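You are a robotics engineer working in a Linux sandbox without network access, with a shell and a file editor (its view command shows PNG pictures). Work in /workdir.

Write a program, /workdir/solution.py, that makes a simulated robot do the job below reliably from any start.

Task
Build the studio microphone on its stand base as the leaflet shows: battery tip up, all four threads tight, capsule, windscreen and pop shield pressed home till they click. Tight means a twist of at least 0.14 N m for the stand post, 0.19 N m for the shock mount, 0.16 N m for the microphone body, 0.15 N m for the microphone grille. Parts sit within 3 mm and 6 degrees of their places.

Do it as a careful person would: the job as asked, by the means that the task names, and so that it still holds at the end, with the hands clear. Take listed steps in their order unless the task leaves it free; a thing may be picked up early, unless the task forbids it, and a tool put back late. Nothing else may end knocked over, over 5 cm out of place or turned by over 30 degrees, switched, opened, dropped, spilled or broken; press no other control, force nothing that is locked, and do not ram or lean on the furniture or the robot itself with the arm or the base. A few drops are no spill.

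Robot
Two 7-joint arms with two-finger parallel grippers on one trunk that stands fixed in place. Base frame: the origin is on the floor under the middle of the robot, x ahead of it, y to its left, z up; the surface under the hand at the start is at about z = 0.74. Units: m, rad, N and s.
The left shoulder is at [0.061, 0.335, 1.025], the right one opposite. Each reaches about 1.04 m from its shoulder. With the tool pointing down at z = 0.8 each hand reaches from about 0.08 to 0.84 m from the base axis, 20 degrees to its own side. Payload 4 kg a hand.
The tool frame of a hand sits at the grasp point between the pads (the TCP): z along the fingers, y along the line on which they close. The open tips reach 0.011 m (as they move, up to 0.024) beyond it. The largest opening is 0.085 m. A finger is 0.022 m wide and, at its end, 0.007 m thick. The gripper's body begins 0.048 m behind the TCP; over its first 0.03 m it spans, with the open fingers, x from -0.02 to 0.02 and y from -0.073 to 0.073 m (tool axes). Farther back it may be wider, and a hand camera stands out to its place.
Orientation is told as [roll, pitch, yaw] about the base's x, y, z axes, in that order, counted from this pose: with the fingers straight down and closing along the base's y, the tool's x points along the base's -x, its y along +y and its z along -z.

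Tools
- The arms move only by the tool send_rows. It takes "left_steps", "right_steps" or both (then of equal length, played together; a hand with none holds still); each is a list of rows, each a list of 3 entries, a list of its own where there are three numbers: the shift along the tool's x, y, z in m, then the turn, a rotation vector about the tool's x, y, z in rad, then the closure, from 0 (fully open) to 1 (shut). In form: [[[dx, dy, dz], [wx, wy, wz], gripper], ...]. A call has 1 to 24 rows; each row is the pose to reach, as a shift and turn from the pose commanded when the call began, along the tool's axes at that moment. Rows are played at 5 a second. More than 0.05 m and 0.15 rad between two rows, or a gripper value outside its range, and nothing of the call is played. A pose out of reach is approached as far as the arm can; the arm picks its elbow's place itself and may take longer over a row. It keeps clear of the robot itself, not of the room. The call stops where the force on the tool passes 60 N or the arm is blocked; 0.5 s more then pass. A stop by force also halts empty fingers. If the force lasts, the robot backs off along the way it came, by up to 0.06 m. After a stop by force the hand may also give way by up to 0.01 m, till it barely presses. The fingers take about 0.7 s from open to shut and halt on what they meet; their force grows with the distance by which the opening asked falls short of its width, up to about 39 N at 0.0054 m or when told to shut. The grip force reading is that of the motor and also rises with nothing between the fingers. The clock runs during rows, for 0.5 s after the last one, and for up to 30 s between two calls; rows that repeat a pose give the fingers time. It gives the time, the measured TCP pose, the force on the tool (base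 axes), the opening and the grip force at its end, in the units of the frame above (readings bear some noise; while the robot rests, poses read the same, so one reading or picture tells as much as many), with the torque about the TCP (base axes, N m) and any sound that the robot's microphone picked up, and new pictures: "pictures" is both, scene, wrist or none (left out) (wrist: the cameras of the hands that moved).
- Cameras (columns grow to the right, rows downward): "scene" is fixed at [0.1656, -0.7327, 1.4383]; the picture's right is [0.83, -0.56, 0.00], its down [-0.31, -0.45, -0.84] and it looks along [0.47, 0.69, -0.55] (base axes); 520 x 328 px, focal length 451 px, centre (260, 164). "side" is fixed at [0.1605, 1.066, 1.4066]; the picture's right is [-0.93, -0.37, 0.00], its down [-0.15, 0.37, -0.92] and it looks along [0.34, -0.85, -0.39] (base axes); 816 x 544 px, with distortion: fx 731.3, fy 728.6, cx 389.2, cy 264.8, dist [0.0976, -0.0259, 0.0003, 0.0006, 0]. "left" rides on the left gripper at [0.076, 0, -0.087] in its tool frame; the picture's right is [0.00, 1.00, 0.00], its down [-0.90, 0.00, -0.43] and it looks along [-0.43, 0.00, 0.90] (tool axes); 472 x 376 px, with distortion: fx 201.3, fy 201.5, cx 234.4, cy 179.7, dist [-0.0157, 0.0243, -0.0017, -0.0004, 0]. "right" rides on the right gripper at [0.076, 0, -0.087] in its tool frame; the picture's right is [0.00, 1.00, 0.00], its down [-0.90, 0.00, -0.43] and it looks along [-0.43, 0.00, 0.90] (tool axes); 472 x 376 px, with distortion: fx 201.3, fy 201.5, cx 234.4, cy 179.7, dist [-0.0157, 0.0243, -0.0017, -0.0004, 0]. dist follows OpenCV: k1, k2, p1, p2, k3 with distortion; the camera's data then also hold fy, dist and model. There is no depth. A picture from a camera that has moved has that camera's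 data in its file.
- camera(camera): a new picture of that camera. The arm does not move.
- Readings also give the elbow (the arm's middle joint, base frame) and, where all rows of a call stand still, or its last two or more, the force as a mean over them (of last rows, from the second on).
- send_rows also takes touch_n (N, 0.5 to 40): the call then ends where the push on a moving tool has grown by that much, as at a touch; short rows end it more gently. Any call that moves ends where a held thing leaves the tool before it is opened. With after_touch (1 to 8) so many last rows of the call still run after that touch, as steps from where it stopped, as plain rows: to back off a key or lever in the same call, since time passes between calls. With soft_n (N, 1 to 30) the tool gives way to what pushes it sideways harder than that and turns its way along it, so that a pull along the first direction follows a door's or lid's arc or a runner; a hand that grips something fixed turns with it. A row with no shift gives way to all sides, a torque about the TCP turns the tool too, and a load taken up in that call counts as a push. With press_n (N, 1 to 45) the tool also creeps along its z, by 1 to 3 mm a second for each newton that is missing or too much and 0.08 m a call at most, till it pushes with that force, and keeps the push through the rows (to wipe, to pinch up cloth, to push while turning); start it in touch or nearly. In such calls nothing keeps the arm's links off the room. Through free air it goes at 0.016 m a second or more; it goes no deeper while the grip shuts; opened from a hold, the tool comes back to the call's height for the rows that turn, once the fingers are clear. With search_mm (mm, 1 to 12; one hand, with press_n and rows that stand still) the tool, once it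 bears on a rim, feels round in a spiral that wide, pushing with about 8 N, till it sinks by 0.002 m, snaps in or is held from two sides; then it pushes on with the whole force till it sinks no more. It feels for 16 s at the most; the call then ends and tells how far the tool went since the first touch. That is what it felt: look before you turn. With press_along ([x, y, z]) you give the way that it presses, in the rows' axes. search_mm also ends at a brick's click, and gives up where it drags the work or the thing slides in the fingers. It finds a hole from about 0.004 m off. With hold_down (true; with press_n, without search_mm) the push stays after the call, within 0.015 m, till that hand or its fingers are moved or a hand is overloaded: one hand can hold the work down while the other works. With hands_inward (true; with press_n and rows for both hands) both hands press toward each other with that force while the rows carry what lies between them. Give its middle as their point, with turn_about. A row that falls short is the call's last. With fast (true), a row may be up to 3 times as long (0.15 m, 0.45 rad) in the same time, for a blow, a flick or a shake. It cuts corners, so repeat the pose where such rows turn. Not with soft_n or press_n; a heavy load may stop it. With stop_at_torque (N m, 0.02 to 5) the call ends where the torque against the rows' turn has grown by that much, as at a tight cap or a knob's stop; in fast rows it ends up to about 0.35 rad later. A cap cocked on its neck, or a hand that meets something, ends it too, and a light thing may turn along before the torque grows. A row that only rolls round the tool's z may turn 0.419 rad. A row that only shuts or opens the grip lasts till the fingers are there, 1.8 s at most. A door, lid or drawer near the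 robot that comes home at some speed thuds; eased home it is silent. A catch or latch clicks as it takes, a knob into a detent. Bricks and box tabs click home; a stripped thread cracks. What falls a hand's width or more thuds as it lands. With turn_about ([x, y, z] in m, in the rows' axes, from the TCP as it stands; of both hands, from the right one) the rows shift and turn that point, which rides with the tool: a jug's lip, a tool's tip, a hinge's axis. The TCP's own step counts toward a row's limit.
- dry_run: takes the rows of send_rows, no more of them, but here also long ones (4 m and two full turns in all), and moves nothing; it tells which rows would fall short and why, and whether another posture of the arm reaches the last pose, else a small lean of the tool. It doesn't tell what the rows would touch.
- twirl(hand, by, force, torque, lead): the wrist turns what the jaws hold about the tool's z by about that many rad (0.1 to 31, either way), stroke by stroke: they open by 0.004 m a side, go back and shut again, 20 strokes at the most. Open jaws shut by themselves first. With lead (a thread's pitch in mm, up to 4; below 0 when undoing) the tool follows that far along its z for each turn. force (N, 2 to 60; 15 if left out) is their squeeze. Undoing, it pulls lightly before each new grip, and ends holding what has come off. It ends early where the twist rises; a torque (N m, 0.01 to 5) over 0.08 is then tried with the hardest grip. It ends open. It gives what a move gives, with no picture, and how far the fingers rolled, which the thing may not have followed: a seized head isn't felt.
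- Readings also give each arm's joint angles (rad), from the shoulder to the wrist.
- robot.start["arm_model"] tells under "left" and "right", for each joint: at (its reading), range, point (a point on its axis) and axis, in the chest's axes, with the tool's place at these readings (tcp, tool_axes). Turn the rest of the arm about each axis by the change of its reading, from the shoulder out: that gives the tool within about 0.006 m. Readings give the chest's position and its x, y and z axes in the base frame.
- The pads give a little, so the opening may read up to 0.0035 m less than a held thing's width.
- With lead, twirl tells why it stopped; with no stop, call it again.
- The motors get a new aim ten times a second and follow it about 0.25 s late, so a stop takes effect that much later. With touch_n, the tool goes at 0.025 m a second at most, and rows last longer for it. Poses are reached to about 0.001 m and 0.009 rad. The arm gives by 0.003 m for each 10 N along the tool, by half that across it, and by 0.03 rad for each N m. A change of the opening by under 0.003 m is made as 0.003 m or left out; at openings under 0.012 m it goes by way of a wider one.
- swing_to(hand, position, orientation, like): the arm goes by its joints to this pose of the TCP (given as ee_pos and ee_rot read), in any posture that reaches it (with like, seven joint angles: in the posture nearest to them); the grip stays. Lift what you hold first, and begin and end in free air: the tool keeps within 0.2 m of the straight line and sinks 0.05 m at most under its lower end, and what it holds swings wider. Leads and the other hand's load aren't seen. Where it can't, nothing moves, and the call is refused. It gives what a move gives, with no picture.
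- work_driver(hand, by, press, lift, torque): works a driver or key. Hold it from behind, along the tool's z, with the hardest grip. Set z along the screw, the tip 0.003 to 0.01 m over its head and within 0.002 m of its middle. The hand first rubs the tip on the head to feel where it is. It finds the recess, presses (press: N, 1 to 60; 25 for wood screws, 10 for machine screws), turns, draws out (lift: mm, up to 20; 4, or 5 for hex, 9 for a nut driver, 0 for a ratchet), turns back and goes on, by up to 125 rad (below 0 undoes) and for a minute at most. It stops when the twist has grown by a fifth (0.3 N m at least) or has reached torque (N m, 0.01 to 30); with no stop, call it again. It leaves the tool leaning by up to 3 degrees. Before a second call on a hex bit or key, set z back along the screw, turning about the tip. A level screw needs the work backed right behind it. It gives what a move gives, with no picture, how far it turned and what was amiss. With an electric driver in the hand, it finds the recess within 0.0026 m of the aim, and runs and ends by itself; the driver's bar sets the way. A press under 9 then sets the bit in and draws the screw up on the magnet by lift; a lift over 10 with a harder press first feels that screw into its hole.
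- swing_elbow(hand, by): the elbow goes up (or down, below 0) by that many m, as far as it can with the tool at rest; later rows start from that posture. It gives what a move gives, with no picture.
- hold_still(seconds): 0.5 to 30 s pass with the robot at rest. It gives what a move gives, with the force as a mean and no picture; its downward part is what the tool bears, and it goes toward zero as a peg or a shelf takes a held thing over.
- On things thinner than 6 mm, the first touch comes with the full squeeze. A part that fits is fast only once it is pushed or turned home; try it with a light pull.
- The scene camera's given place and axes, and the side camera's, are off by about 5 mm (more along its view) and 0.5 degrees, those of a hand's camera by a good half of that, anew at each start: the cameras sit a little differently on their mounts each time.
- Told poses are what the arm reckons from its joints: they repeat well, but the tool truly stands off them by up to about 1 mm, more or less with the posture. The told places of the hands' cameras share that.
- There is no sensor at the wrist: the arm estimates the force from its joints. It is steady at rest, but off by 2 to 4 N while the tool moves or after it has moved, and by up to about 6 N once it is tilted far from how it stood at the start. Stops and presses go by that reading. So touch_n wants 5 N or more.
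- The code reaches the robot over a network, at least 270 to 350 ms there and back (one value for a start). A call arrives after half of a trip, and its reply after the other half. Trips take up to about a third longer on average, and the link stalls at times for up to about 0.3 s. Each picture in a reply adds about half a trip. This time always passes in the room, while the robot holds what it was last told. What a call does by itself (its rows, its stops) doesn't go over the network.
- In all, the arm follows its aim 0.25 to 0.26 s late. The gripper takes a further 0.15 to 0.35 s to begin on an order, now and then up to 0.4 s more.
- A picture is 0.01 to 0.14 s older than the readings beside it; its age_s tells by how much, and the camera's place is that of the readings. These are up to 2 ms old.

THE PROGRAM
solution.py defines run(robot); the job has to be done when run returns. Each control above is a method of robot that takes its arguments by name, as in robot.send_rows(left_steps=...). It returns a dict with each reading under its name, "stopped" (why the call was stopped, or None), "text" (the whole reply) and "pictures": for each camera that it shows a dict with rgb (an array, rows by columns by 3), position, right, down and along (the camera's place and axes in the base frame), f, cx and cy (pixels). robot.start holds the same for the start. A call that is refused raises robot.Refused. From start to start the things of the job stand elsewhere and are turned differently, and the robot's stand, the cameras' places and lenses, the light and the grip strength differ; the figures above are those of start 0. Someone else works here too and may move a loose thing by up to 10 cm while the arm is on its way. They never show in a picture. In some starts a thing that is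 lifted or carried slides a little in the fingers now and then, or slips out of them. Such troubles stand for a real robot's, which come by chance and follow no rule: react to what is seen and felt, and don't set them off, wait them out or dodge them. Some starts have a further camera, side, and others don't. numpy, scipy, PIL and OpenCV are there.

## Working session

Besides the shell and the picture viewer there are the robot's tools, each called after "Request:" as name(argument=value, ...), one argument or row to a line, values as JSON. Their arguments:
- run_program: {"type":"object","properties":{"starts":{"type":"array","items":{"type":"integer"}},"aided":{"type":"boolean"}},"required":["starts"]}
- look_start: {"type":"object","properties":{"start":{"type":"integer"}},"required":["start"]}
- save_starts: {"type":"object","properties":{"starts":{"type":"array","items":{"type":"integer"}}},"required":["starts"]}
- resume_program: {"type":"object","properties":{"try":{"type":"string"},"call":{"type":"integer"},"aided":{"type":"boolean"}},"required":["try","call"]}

Start 0 reads:
time_s: 0.0
left_ee_pos: [0.4184, 0.1888, 1.1542]
left_ee_rot: [0.0, 0.001, 0.0]
left_ft_force: [0.0, 0.0, 0.0]
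left_ft_torque: [0.0, 0.0, 0.0]
left_finger_gap: 0.0853
left_finger_force: 0.2
left_joint angles: [0.101, 0.192, -0.347, 1.311, 0.065, 1.651, 2.705]
left_elbow: [0.1381, 0.328, 1.4381]
right_ee_pos: [0.3622, -0.1021, 1.1677]
right_ee_rot: [0.0, 0.0, 0.0]
right_ft_force: [0.0, 0.0, 0.0]
right_ft_torque: [0.0, 0.0, 0.0]
right_finger_gap: 0.0853
right_finger_force: 0.0
right_joint angles: [0.599, 0.161, -0.056, 1.293, 0.009, 1.689, 2.489]
right_elbow: [0.118, -0.2971, 1.4399]
chest position: [0.0, 0.0002, 1.0248]
chest axes: [[1.0, 0.0, 0.0], [0.0, 1.0, 0.0], [0.0, 0.0, 1.0]]
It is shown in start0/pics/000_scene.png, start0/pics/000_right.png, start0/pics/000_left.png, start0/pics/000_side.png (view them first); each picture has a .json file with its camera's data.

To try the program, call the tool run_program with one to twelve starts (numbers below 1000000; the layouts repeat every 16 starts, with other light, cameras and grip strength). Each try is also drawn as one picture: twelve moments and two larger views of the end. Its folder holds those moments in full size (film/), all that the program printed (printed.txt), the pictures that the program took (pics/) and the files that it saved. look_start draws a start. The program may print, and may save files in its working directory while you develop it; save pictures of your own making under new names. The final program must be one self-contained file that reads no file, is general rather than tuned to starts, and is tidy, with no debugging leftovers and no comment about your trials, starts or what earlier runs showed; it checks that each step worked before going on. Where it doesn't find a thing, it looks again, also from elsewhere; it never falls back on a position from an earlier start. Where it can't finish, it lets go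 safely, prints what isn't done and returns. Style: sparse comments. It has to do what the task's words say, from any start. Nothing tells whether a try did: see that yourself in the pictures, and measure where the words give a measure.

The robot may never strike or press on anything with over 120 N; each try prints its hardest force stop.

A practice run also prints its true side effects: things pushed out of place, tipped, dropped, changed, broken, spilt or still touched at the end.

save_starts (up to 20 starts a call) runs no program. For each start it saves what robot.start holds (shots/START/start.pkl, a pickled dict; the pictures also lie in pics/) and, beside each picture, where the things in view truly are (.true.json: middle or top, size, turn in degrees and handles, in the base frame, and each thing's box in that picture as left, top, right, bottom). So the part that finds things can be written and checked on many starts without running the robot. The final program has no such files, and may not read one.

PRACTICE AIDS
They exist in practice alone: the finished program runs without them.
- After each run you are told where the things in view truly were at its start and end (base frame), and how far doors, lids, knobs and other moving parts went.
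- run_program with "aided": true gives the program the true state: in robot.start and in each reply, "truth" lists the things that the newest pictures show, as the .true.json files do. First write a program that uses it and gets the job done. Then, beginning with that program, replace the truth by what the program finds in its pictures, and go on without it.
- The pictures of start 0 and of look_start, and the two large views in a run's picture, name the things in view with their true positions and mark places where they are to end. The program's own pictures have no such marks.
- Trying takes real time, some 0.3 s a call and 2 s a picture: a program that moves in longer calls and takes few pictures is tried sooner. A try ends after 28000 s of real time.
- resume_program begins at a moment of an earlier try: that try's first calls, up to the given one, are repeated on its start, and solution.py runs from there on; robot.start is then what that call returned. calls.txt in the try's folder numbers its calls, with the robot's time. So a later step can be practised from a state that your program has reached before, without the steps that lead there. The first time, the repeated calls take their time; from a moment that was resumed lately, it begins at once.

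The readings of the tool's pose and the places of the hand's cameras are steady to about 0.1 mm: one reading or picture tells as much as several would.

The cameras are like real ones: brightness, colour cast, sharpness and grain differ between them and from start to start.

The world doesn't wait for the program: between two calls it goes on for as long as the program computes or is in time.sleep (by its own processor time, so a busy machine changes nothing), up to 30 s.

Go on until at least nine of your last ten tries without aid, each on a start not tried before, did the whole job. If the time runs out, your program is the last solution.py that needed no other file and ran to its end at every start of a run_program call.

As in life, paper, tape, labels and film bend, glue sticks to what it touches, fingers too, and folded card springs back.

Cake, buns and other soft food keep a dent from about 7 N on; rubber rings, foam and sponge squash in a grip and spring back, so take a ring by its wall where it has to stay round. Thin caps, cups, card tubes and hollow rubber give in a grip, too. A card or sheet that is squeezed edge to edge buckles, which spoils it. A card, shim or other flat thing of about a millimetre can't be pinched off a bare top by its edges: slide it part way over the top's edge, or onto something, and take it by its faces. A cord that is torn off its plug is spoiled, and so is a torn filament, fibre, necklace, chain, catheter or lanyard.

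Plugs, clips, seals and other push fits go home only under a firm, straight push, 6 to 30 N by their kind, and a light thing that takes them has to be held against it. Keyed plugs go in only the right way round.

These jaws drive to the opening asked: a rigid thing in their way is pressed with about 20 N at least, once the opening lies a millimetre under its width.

```bash
cd /workdir; ls -laR . | head -60; nproc; free -g; python3 -c "import sys,numpy,scipy,cv2,PIL;print(sys.version,numpy.__version__,scipy.__version__,cv2.__version__)"
```

```text
.:
total 16
drwxr-xr-x  4 agent agent 4096 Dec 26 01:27 .
drwxr-xr-x 22 root  root  4096 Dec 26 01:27 ..
drwxr-xr-x  2 agent agent 4096 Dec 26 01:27 pics
drwxr-xr-x  3 agent agent 4096 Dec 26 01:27 start0

./pics:
total 8
drwxr-xr-x 2 agent agent 4096 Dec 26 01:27 .
drwxr-xr-x 4 agent agent 4096 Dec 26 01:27 ..

./start0:
total 12
drwxr-xr-x 3 agent agent 4096 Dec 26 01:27 .
drwxr-xr-x 4 agent agent 4096 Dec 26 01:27 ..
drwxr-xr-x 2 agent agent 4096 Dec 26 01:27 pics

./start0/pics:
total 1516
drwxr-xr-x 2 agent agent   4096 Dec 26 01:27 .
drwxr-xr-x 3 agent agent   4096 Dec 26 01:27 ..
-rw-r--r-- 1 agent agent    276 Jan  1  1970 000_left.json
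-rw-r--r-- 1 agent agent 287730 Jan  1  1970 000_left.png
-rw-r--r-- 1 agent agent    276 Jan  1  1970 000_right.json
-rw-r--r-- 1 agent agent 223168 Jan  1  1970 000_right.png
-rw-r--r-- 1 agent agent    199 Jan  1  1970 000_scene.json
-rw-r--r-- 1 agent agent 319075 Jan  1  1970 000_scene.png
-rw-r--r-- 1 agent agent    276 Jan  1  1970 000_side.json
-rw-r--r-- 1 agent agent 689052 Jan  1  1970 000_side.png
2
               total        used        free      shared  buff/cache   available
Mem:               3           0           3           0           0           3
Swap:              0           0           0
3.13.15 (main, Aug  5 2026, 12:25:43) [GCC 15.3.0] 2.3.5 1.16.1 4.12.0
```

View /workdir/start0/pics/000_scene.png

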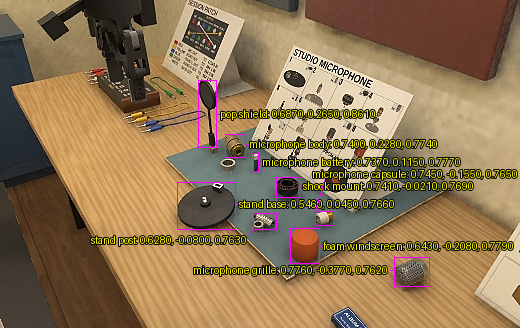

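View /workdir/start0/pics/000_side.png

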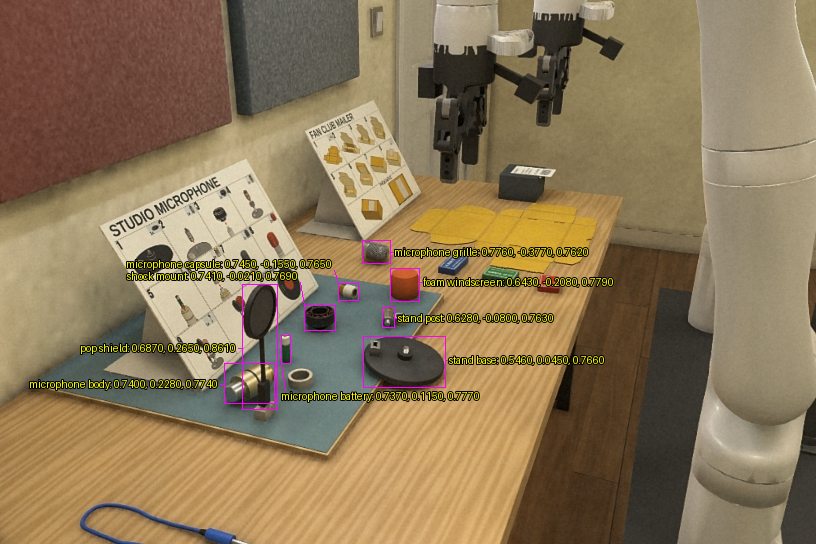

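View /workdir/start0/pics/000_left.png

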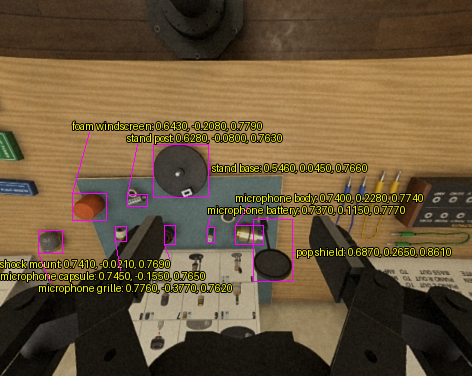

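View /workdir/start0/pics/000_right.png

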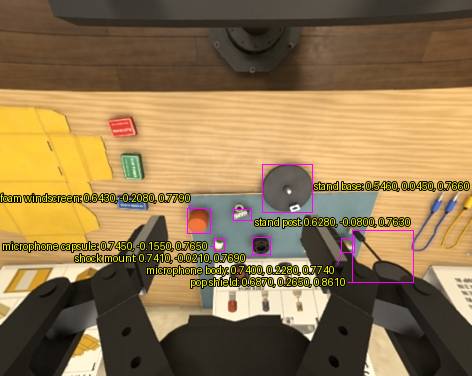

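Request:
save_starts(
  starts=[0,1,2,3,4,5,6,7,8,9,10,11,12,13,14,15],
)

```text
shots/0: start.pkl, pics/000_scene.true.json, pics/000_right.true.json, pics/000_left.true.json, pics/000_side.true.json
shots/1: start.pkl, pics/000_scene.true.json, pics/000_right.true.json, pics/000_left.true.json, pics/000_side.true.json
shots/2: start.pkl, pics/000_scene.true.json, pics/000_right.true.json, pics/000_left.true.json, pics/000_side.true.json
shots/3: start.pkl, pics/000_scene.true.json, pics/000_right.true.json, pics/000_left.true.json, pics/000_side.true.json
shots/4: start.pkl, pics/000_scene.true.json, pics/000_right.true.json, pics/000_left.true.json, pics/000_side.true.json
shots/5: start.pkl, pics/000_scene.true.json, pics/000_right.true.json, pics/000_left.true.json, pics/000_side.true.json
shots/6: start.pkl, pics/000_scene.true.json, pics/000_right.true.json, pics/000_left.true.json, pics/000_side.true.json
shots/7: start.pkl, pics/000_scene.true.json, pics/000_right.true.json, pics/000_left.true.json, pics/000_side.true.json
shots/8: start.pkl, pics/000_scene.true.json, pics/000_right.true.json, pics/000_left.true.json, pics/000_side.true.json
shots/9: start.pkl, pics/000_scene.true.json, pics/000_right.true.json, pics/000_left.true.json, pics/000_side.true.json
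shots/10: start.pkl, pics/000_scene.true.json, pics/000_right.true.json, pics/000_left.true.json, pics/000_side.true.json
shots/11: start.pkl, pics/000_scene.true.json, pics/000_right.true.json, pics/000_left.true.json, pics/000_side.true.json
shots/12: start.pkl, pics/000_scene.true.json, pics/000_right.true.json, pics/000_left.true.json, pics/000_side.true.json
shots/13: start.pkl, pics/000_scene.true.json, pics/000_right.true.json, pics/000_left.true.json, pics/000_side.true.json
shots/14: start.pkl, pics/000_scene.true.json, pics/000_right.true.json, pics/000_left.true.json, pics/000_side.true.json
shots/15: start.pkl, pics/000_scene.true.json, pics/000_right.true.json, pics/000_left.true.json, pics/000_side.true.json
```

```bash
cd /workdir; cat start0/pics/*.json; ls -R shots | head -40; ls pics | head
```

```text
{"position": [0.3422, 0.1889, 1.241], "right": [-0.0002, 1.0, -0.0012], "down": [0.9034, 0.0007, 0.4288], "along": [0.4288, -0.0011, -0.9034], "f": 201.3, "cx": 234.4, "cy": 179.7, "fy": 201.5, "dist": [-0.0157, 0.0243, -0.0017, -0.0004, 0], "model": "radial", "age_s": 0.055}{"position": [0.285, -0.102, 1.2545], "right": [-0.0006, 1.0, -0.0009], "down": [0.9029, 0.0009, 0.4299], "along": [0.4299, -0.0006, -0.9029], "f": 201.3, "cx": 234.4, "cy": 179.7, "fy": 201.5, "dist": [-0.0157, 0.0243, -0.0017, -0.0004, 0], "model": "radial", "age_s": 0.024}{"position": [0.1656, -0.7327, 1.4383], "right": [0.8283, -0.5603, 0.0], "down": [-0.3077, -0.4549, -0.8357], "along": [0.4682, 0.6922, -0.5492], "f": 450.6, "cx": 260.0, "cy": 164.0, "age_s": 0.041}{"position": [0.1605, 1.066, 1.4066], "right": [-0.9276, -0.3736, 0.0], "down": [-0.1475, 0.3661, -0.9188], "along": [0.3433, -0.8523, -0.3947], "f": 731.3, "cx": 389.2, "cy": 264.8, "fy": 728.6, "dist": [0.0976, -0.0259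, 0.0003, 0.0006, 0], "model": "radial", "age_s": 0.049}shots:
0
1
10
11
12
13
14
15
2
3
4
5
6
7
8
9

shots/0:
pics
start.pkl

shots/0/pics:
000_left.json
000_left.png
000_left.true.json
000_right.json
000_right.png
000_right.true.json
000_scene.json
000_scene.png
000_scene.true.json
000_side.json
000_side.png
000_side.true.json

shots/1:
pics
start.pkl
```

```bash
cd /workdir; cat shots/0/pics/000_side.true.json; echo; python3 -c "
import pickle
d=pickle.load(open('shots/0/start.pkl','rb'))
for k,v in d.items():
    if k=='pictures':
        for c,p in v.items(): print(c,{a:(b if a!='rgb' else b.shape) for a,b in p.items()})
    else: print(k,repr(v))
"
```

```text
{"time_s": 0.0, "things": [{"name": "stand base", "centre": [0.546, 0.045, 0.766], "size": [0.14, 0.14, 0.036], "yaw": 112.0, "tilt": 9, "foot_top_z": [0.736, 0.797], "box": [363, 336, 445, 387]}, {"name": "microphone battery", "centre": [0.737, 0.115, 0.777], "size": [0.014, 0.014, 0.05], "yaw": -111.0, "tilt": 0, "foot_top_z": [0.752, 0.802], "box": [281, 335, 290, 363]}, {"name": "stand post", "centre": [0.628, -0.08, 0.763], "size": [0.022, 0.022, 0.052], "yaw": -160.0, "tilt": 90, "foot_top_z": [0.751, 0.775], "box": [382, 307, 394, 327]}, {"name": "shock mount", "centre": [0.741, -0.021, 0.769], "size": [0.055, 0.055, 0.034], "yaw": -29.0, "tilt": 0, "foot_top_z": [0.752, 0.786], "box": [304, 305, 335, 330]}, {"name": "microphone body", "centre": [0.74, 0.228, 0.774], "size": [0.044, 0.044, 0.078], "yaw": -103.0, "tilt": 91, "foot_top_z": [0.751, 0.797], "box": [224, 363, 274, 403]}, {"name": "microphone capsule", "centre": [0.745, -0.155, 0.765], "size": [0.027, 0.027, 0.034], "yaw": 79.0, "tilt": 90, "foot_top_z": [0.749, 0.781], "box": [338, 283, 358, 300]}, {"name": "microphone grille", "centre":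 [0.776, -0.377, 0.762], "size": [0.043, 0.043, 0.056], "yaw": 82.0, "tilt": 91, "foot_top_z": [0.732, 0.792], "box": [362, 240, 390, 263]}, {"name": "foam windscreen", "centre": [0.643, -0.208, 0.779], "size": [0.057, 0.057, 0.055], "yaw": -98.0, "tilt": 0, "foot_top_z": [0.752, 0.807], "box": [390, 268, 419, 301]}, {"name": "pop shield", "centre": [0.687, 0.265, 0.861], "size": [0.08, 0.012, 0.218], "yaw": -89.0, "tilt": 2, "foot_top_z": [0.752, 0.97], "box": [242, 284, 277, 409]}]}
stopped None
text 'time_s: 0.0\nleft_ee_pos: [0.4184, 0.1888, 1.1542]\nleft_ee_rot: [0.0, 0.001, 0.0]\nleft_ft_force: [0.0, 0.0, 0.0]\nleft_ft_torque: [0.0, 0.0, 0.0]\nleft_finger_gap: 0.0853\nleft_finger_force: 0.2\nleft_joint angles: [0.101, 0.192, -0.347, 1.311, 0.065, 1.651, 2.705]\nleft_elbow: [0.1381, 0.328, 1.4381]\nright_ee_pos: [0.3622, -0.1021, 1.1677]\nright_ee_rot: [0.0, 0.0, 0.0]\nright_ft_force: [0.0, 0.0, 0.0]\nright_ft_torque: [0.0, 0.0, 0.0]\nright_finger_gap: 0.0853\nright_finger_force: 0.0\nright_joint angles: [0.599, 0.161, -0.056, 1.293, 0.009, 1.689, 2.489]\nright_elbow: [0.118, -0.2971, 1.4399]\nchest position: [0.0, 0.0002, 1.0248]\nchest axes: [[1.0, 0.0, 0.0], [0.0, 1.0, 0.0], [0.0, 0.0, 1.0]]'
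time_s 0.0
left_ee_pos [0.4184, 0.1888, 1.1542]
left_ee_rot [0.0, 0.001, 0.0]
left_ft_force [0.0, 0.0, 0.0]
left_ft_torque [0.0, 0.0, 0.0]
left_finger_gap 0.0853
left_finger_force 0.2
left_joint angles [0.101, 0.192, -0.347, 1.311, 0.065, 1.651, 2.705]
left_elbow [0.1381, 0.328, 1.4381]
right_ee_pos [0.3622, -0.1021, 1.1677]
right_ee_rot [0.0, 0.0, 0.0]
right_ft_force [0.0, 0.0, 0.0]
right_ft_torque [0.0, 0.0, 0.0]
right_finger_gap 0.0853
right_finger_force 0.0
right_joint angles [0.599, 0.161, -0.056, 1.293, 0.009, 1.689, 2.489]
right_elbow [0.118, -0.2971, 1.4399]
chest position [0.0, 0.0002, 1.0248]
chest axes [[1.0, 0.0, 0.0], [0.0, 1.0, 0.0], [0.0, 0.0, 1.0]]
scene {'position': array([ 0.1656, -0.7327,  1.4383]), 'right': array([ 0.8283, -0.5603,  0.    ]), 'down': array([-0.3077, -0.4549, -0.8357]), 'along': array([ 0.4682,  0.6922, -0.5492]), 'f': 450.6, 'cx': 260.0, 'cy': 164.0, 'age_s': 0.041, 'rgb': (328, 520, 3)}
right {'position': array([ 0.285 , -0.102 ,  1.2545]), 'right': array([-6.e-04,  1.e+00, -9.e-04]), 'down': array([9.029e-01, 9.000e-04, 4.299e-01]), 'along': array([ 4.299e-01, -6.000e-04, -9.029e-01]), 'f': 201.3, 'cx': 234.4, 'cy': 179.7, 'fy': 201.5, 'dist': array([-0.0157,  0.0243, -0.0017, -0.0004,  0.    ]), 'model': 'radial', 'age_s': 0.024, 'rgb': (376, 472, 3)}
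left {'position': array([0.3422, 0.1889, 1.241 ]), 'right': array([-2.0e-04,  1.0e+00, -1.2e-03]), 'down': array([9.034e-01, 7.000e-04, 4.288e-01]), 'along': array([ 0.4288, -0.0011, -0.9034]), 'f': 201.3, 'cx': 234.4, 'cy': 179.7, 'fy': 201.5, 'dist': array([-0.0157,  0.0243, -0.0017, -0.0004,  0.    ]), 'model': 'radial', 'age_s': 0.055, 'rgb': (376, 472, 3)}
side {'position': array([0.1605, 1.066 , 1.4066]), 'right': array([-0.9276, -0.3736,  0.    ]), 'down': array([-0.1475,  0.3661, -0.9188]), 'along': array([ 0.3433, -0.8523, -0.3947]), 'f': 731.3, 'cx': 389.2, 'cy': 264.8, 'fy': 728.6, 'dist': array([ 0.0976, -0.0259,  0.0003,  0.0006,  0.    ]), 'model': 'radial', 'age_s': 0.049, 'rgb': (544, 816, 3)}
arm_model {'left': {'at': [0.10158, 0.19111, -0.34697, 1.31057, 0.0637, 1.65161, 2.70456], 'range': [[-3.05433, 3.05433], [-2.19911, 2.19911], [-3.05433, 3.05433], [0.03491, 2.53073], [-3.05433, 3.05433], [-2.04204, 2.04204], [-3.05433, 3.05433]], 'point': [[0.06, 0.33, -0.1284], [0.0605, 0.3353, 0.0], [0.101, 0.3376, 0.2065], [0.138, 0.3278, 0.4135], [0.3235, 0.234, 0.4306], [0.419, 0.1891, 0.439], [0.4187, 0.1889, 0.2716]], 'axis': [[0.0, 0.0, -1.0], [0.1014, 0.9948, 0.0], [0.189, -0.0193, 0.9818], [0.4276, 0.9017, -0.0646], [0.9029, -0.4224, 0.0799], [0.4239, 0.9057, -0.0011], [-0.0013, -0.0006, -1.0]], 'slides': [False, False, False, False, False, False, False], 'tcp': [0.4186, 0.1888, 0.1295], 'tool_axes': [[-1.0, 0.0007, 0.0013], [0.0007, 1.0, -0.0006], [-0.0013, -0.0006, -1.0]]}, 'right': {'at': [0.59795, 0.16074, -0.05655, 1.29311, 0.00942, 1.68878, 2.48849], 'range': [[-3.05433, 3.05433], [-2.19911, 2.19911], [-3.05433, 3.05433], [0.03491, 2.53073], [-3.05433, 3.05433], [-2.04204, 2.04204], [-3.05433, 3.05433]], 'point': [[0.06, -0.33, -0.1284], [0.063, -0.3344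, 0.0], [0.0944, -0.3208, 0.2077], [0.1184, -0.2968, 0.4154], [0.2789, -0.166, 0.4399], [0.3624, -0.1019, 0.4523], [0.3622, -0.1019, 0.2848]], 'axis': [[0.0, 0.0, 1.0], [-0.563, 0.8264, 0.0], [-0.1322, -0.0901, -0.9871], [-0.6083, 0.7937, 0.0091], [-0.7889, -0.6033, -0.1171], [-0.6074, 0.7944, -0.0003], [0.0003, 0.0006, 1.0]], 'slides': [False, False, False, False, False, False, False], 'tcp': [0.3622, -0.102, 0.1428], 'tool_axes': [[-1.0, 0.0002, 0.0003], [0.0002, 1.0, -0.0006], [-0.0003, -0.0006, -1.0]]}}
```

```bash
cd /workdir; python3 -c "
from PIL import Image
im=Image.open('shots/0/pics/000_side.png'); im.crop((80,140,480,460)).resize((1600,1280),Image.LANCZOS).save('/tmp/a.png')
im=Image.open('shots/0/pics/000_scene.png'); im.crop((150,30,450,300)).resize((1500,1350),Image.LANCZOS).save('/tmp/b.png')
"
```

```text
(no output)
```

View /tmp/a.png

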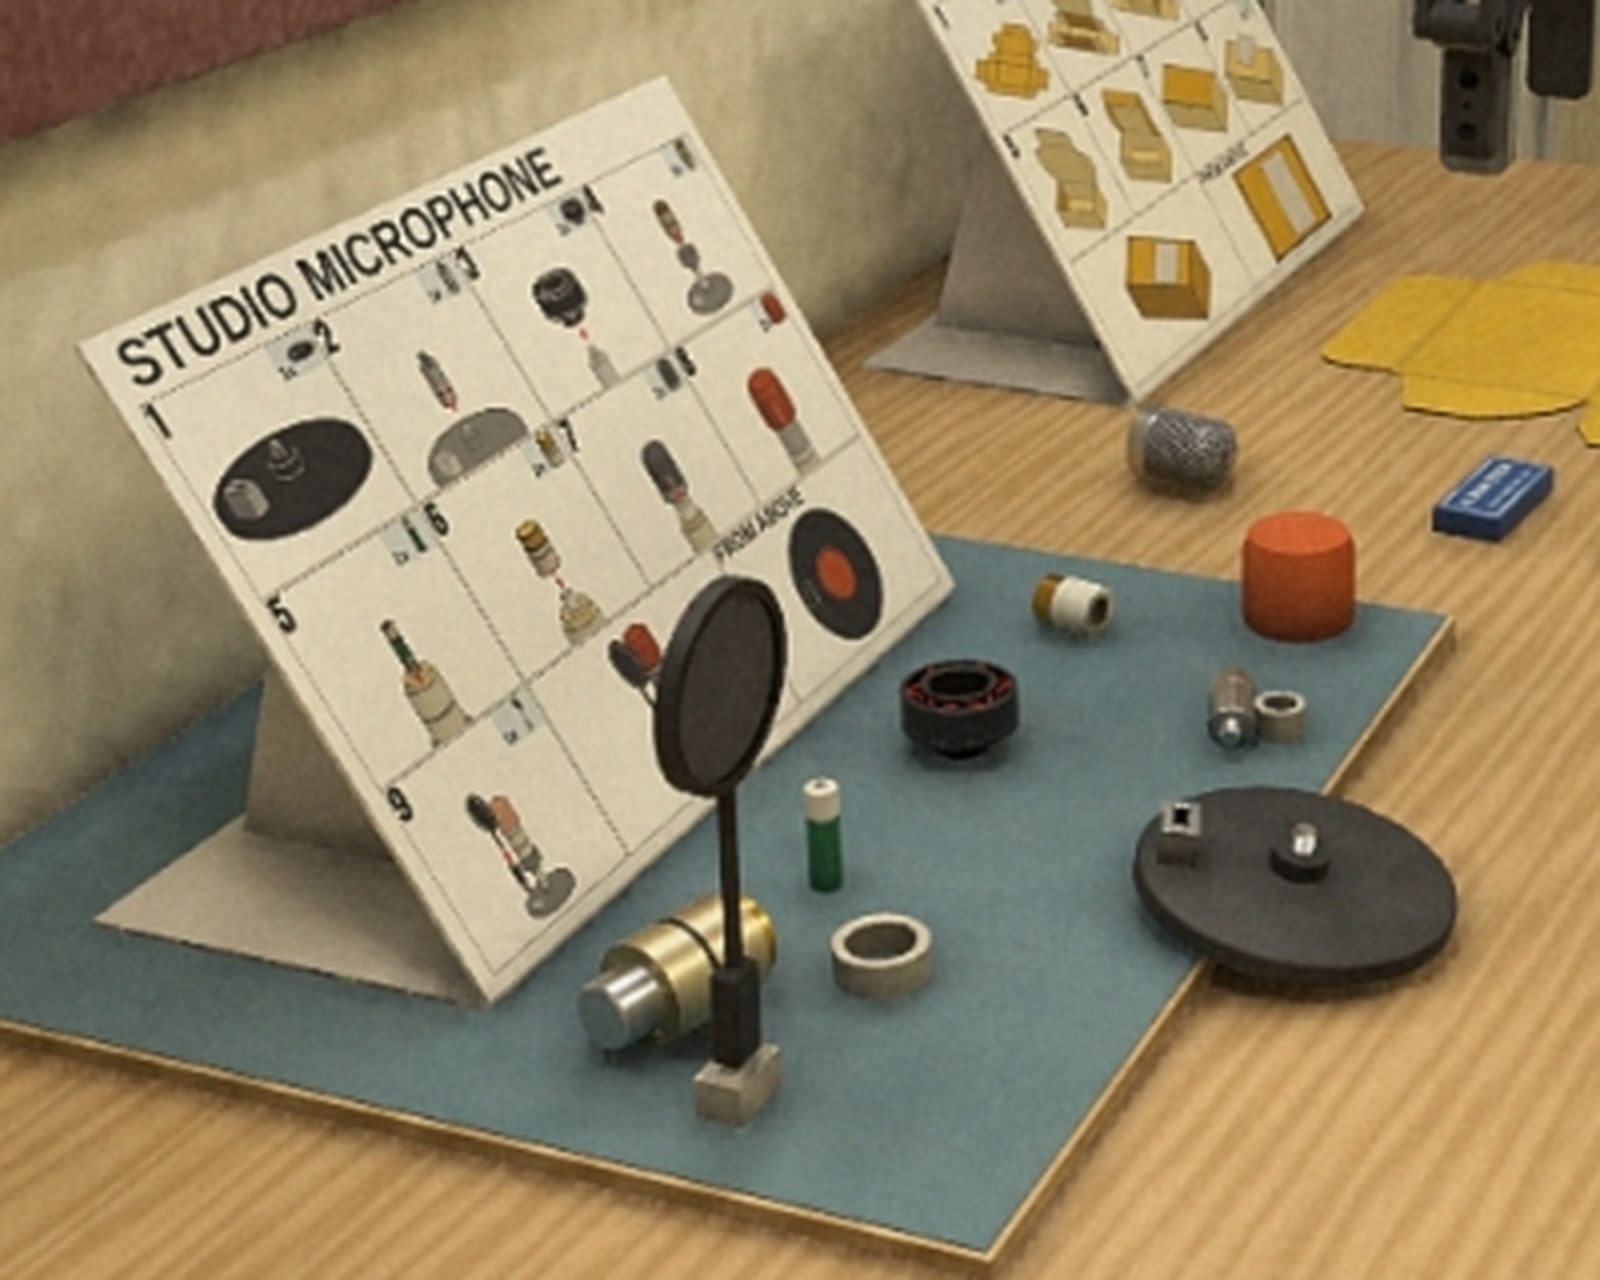

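View /tmp/b.png

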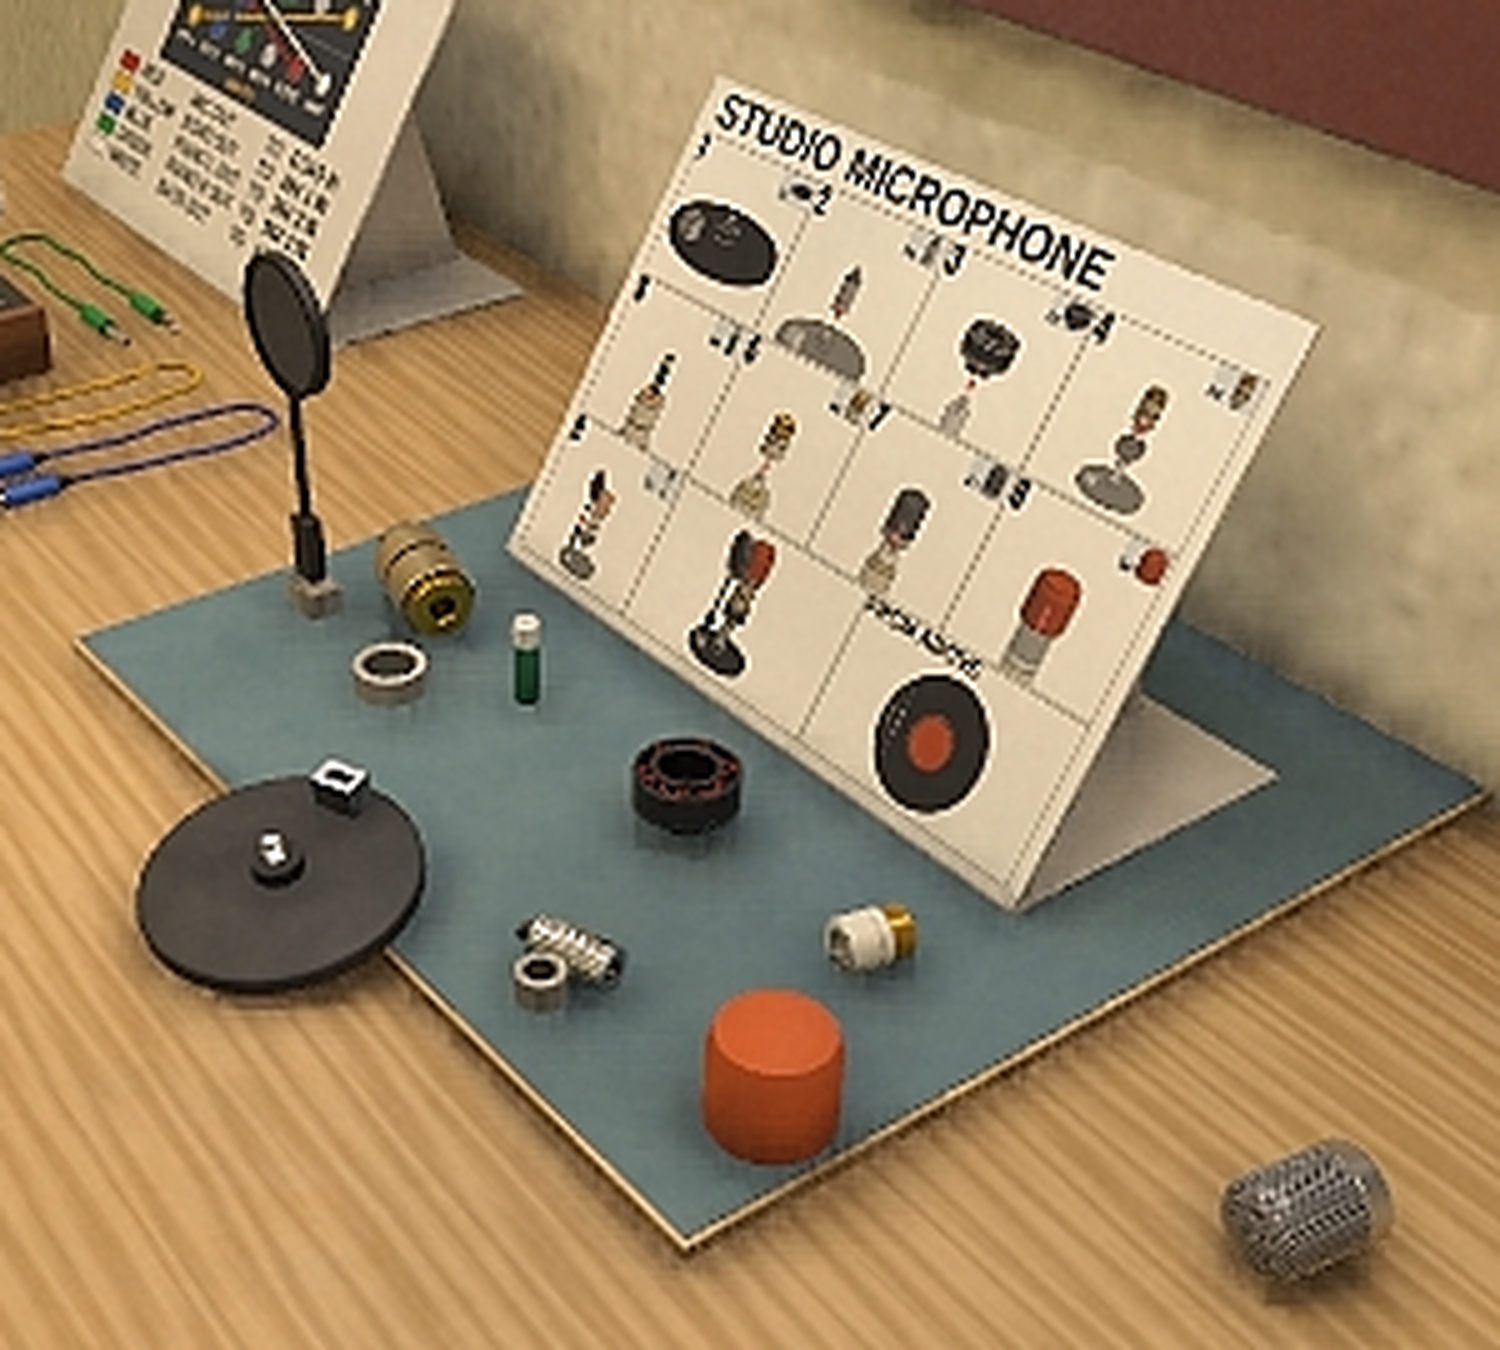

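```bash
cd /workdir; python3 -c "
import json,glob
for s in range(16):
    th={}
    for f in glob.glob(f'shots/{s}/pics/*.true.json'):
        for t in json.load(open(f))['things']: th[t['name']]=t
    print('start',s)
    for n,t in sorted(th.items()): print('  ',n.ljust(20),t['centre'],t['size'],t['yaw'],t['tilt'],t['foot_top_z'],[k for k in t if k not in ('name','centre','size','yaw','tilt','foot_top_z','box')])
"
python3 -c "
from PIL import Image
for k in range(2):
    W=Image.new('RGB',(1560,984))
    for i in range(9):
        s=k*9+i
        if s>15: break
        W.paste(Image.open(f'shots/{s}/pics/000_scene.png').resize((520,328)),((i%3)*520,(i//3)*328))
    W.save(f'/tmp/m{k}.png')
"
```

```text
start 0
   foam windscreen      [0.643, -0.208, 0.779] [0.057, 0.057, 0.055] -98.0 0 [0.752, 0.807] []
   microphone battery   [0.737, 0.115, 0.777] [0.014, 0.014, 0.05] -111.0 0 [0.752, 0.802] []
   microphone body      [0.74, 0.228, 0.774] [0.044, 0.044, 0.078] -103.0 91 [0.751, 0.797] []
   microphone capsule   [0.745, -0.155, 0.765] [0.027, 0.027, 0.034] 79.0 90 [0.749, 0.781] []
   microphone grille    [0.776, -0.377, 0.762] [0.043, 0.043, 0.056] 82.0 91 [0.732, 0.792] []
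   pop shield           [0.687, 0.265, 0.861] [0.08, 0.012, 0.218] -89.0 2 [0.752, 0.97] []
   shock mount          [0.741, -0.021, 0.769] [0.055, 0.055, 0.034] -29.0 0 [0.752, 0.786] []
   stand base           [0.546, 0.045, 0.766] [0.14, 0.14, 0.036] 112.0 9 [0.736, 0.797] []
   stand post           [0.628, -0.08, 0.763] [0.022, 0.022, 0.052] -160.0 90 [0.751, 0.775] []
start 1
   album                [0.498, -0.505, 0.748] [0.085, 0.04, 0.016] -95.0 0 [0.74, 0.756] []
   foam windscreen      [0.532, -0.301, 0.779] [0.057, 0.057, 0.055] -5.0 0 [0.752, 0.807] []
   microphone battery   [0.634, -0.224, 0.777] [0.014, 0.014, 0.05] -107.0 0 [0.752, 0.802] []
   microphone body      [0.644, 0.14, 0.774] [0.044, 0.044, 0.078] 38.0 91 [0.751, 0.797] []
   microphone capsule   [0.59, -0.054, 0.765] [0.027, 0.027, 0.034] -100.0 90 [0.749, 0.781] []
   microphone grille    [0.611, -0.134, 0.774] [0.043, 0.043, 0.056] 131.0 89 [0.752, 0.795] []
   plectrum tin         [0.278, -0.48, 0.748] [0.06, 0.045, 0.016] -84.0 0 [0.74, 0.756] []
   pop shield           [0.576, 0.184, 0.861] [0.08, 0.012, 0.218] -91.0 2 [0.752, 0.97] []
   shock mount          [0.656, 0.231, 0.769] [0.055, 0.055, 0.034] -46.0 0 [0.752, 0.786] []
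   stand base           [0.439, -0.067, 0.766] [0.14, 0.14, 0.036] 90.0 10 [0.736, 0.796] []
   stand post           [0.487, -0.21, 0.763] [0.022, 0.022, 0.052] -105.0 90 [0.75, 0.776] []
   tuner box            [0.383, -0.478, 0.749] [0.07, 0.048, 0.018] -3.0 0 [0.74, 0.758] []
start 2Traceback (most recent call last):
  File "<string>", line 8, in <module>
    for n,t in sorted(th.items()): print('  ',n.ljust(20),t['centre'],t['size'],t['yaw'],t['tilt'],t['foot_top_z'],[k for k in t if k not in ('name','centre','size','yaw','tilt','foot_top_z','box')])
                                                                      ~^^^^^^^^
KeyError: 'size'
```

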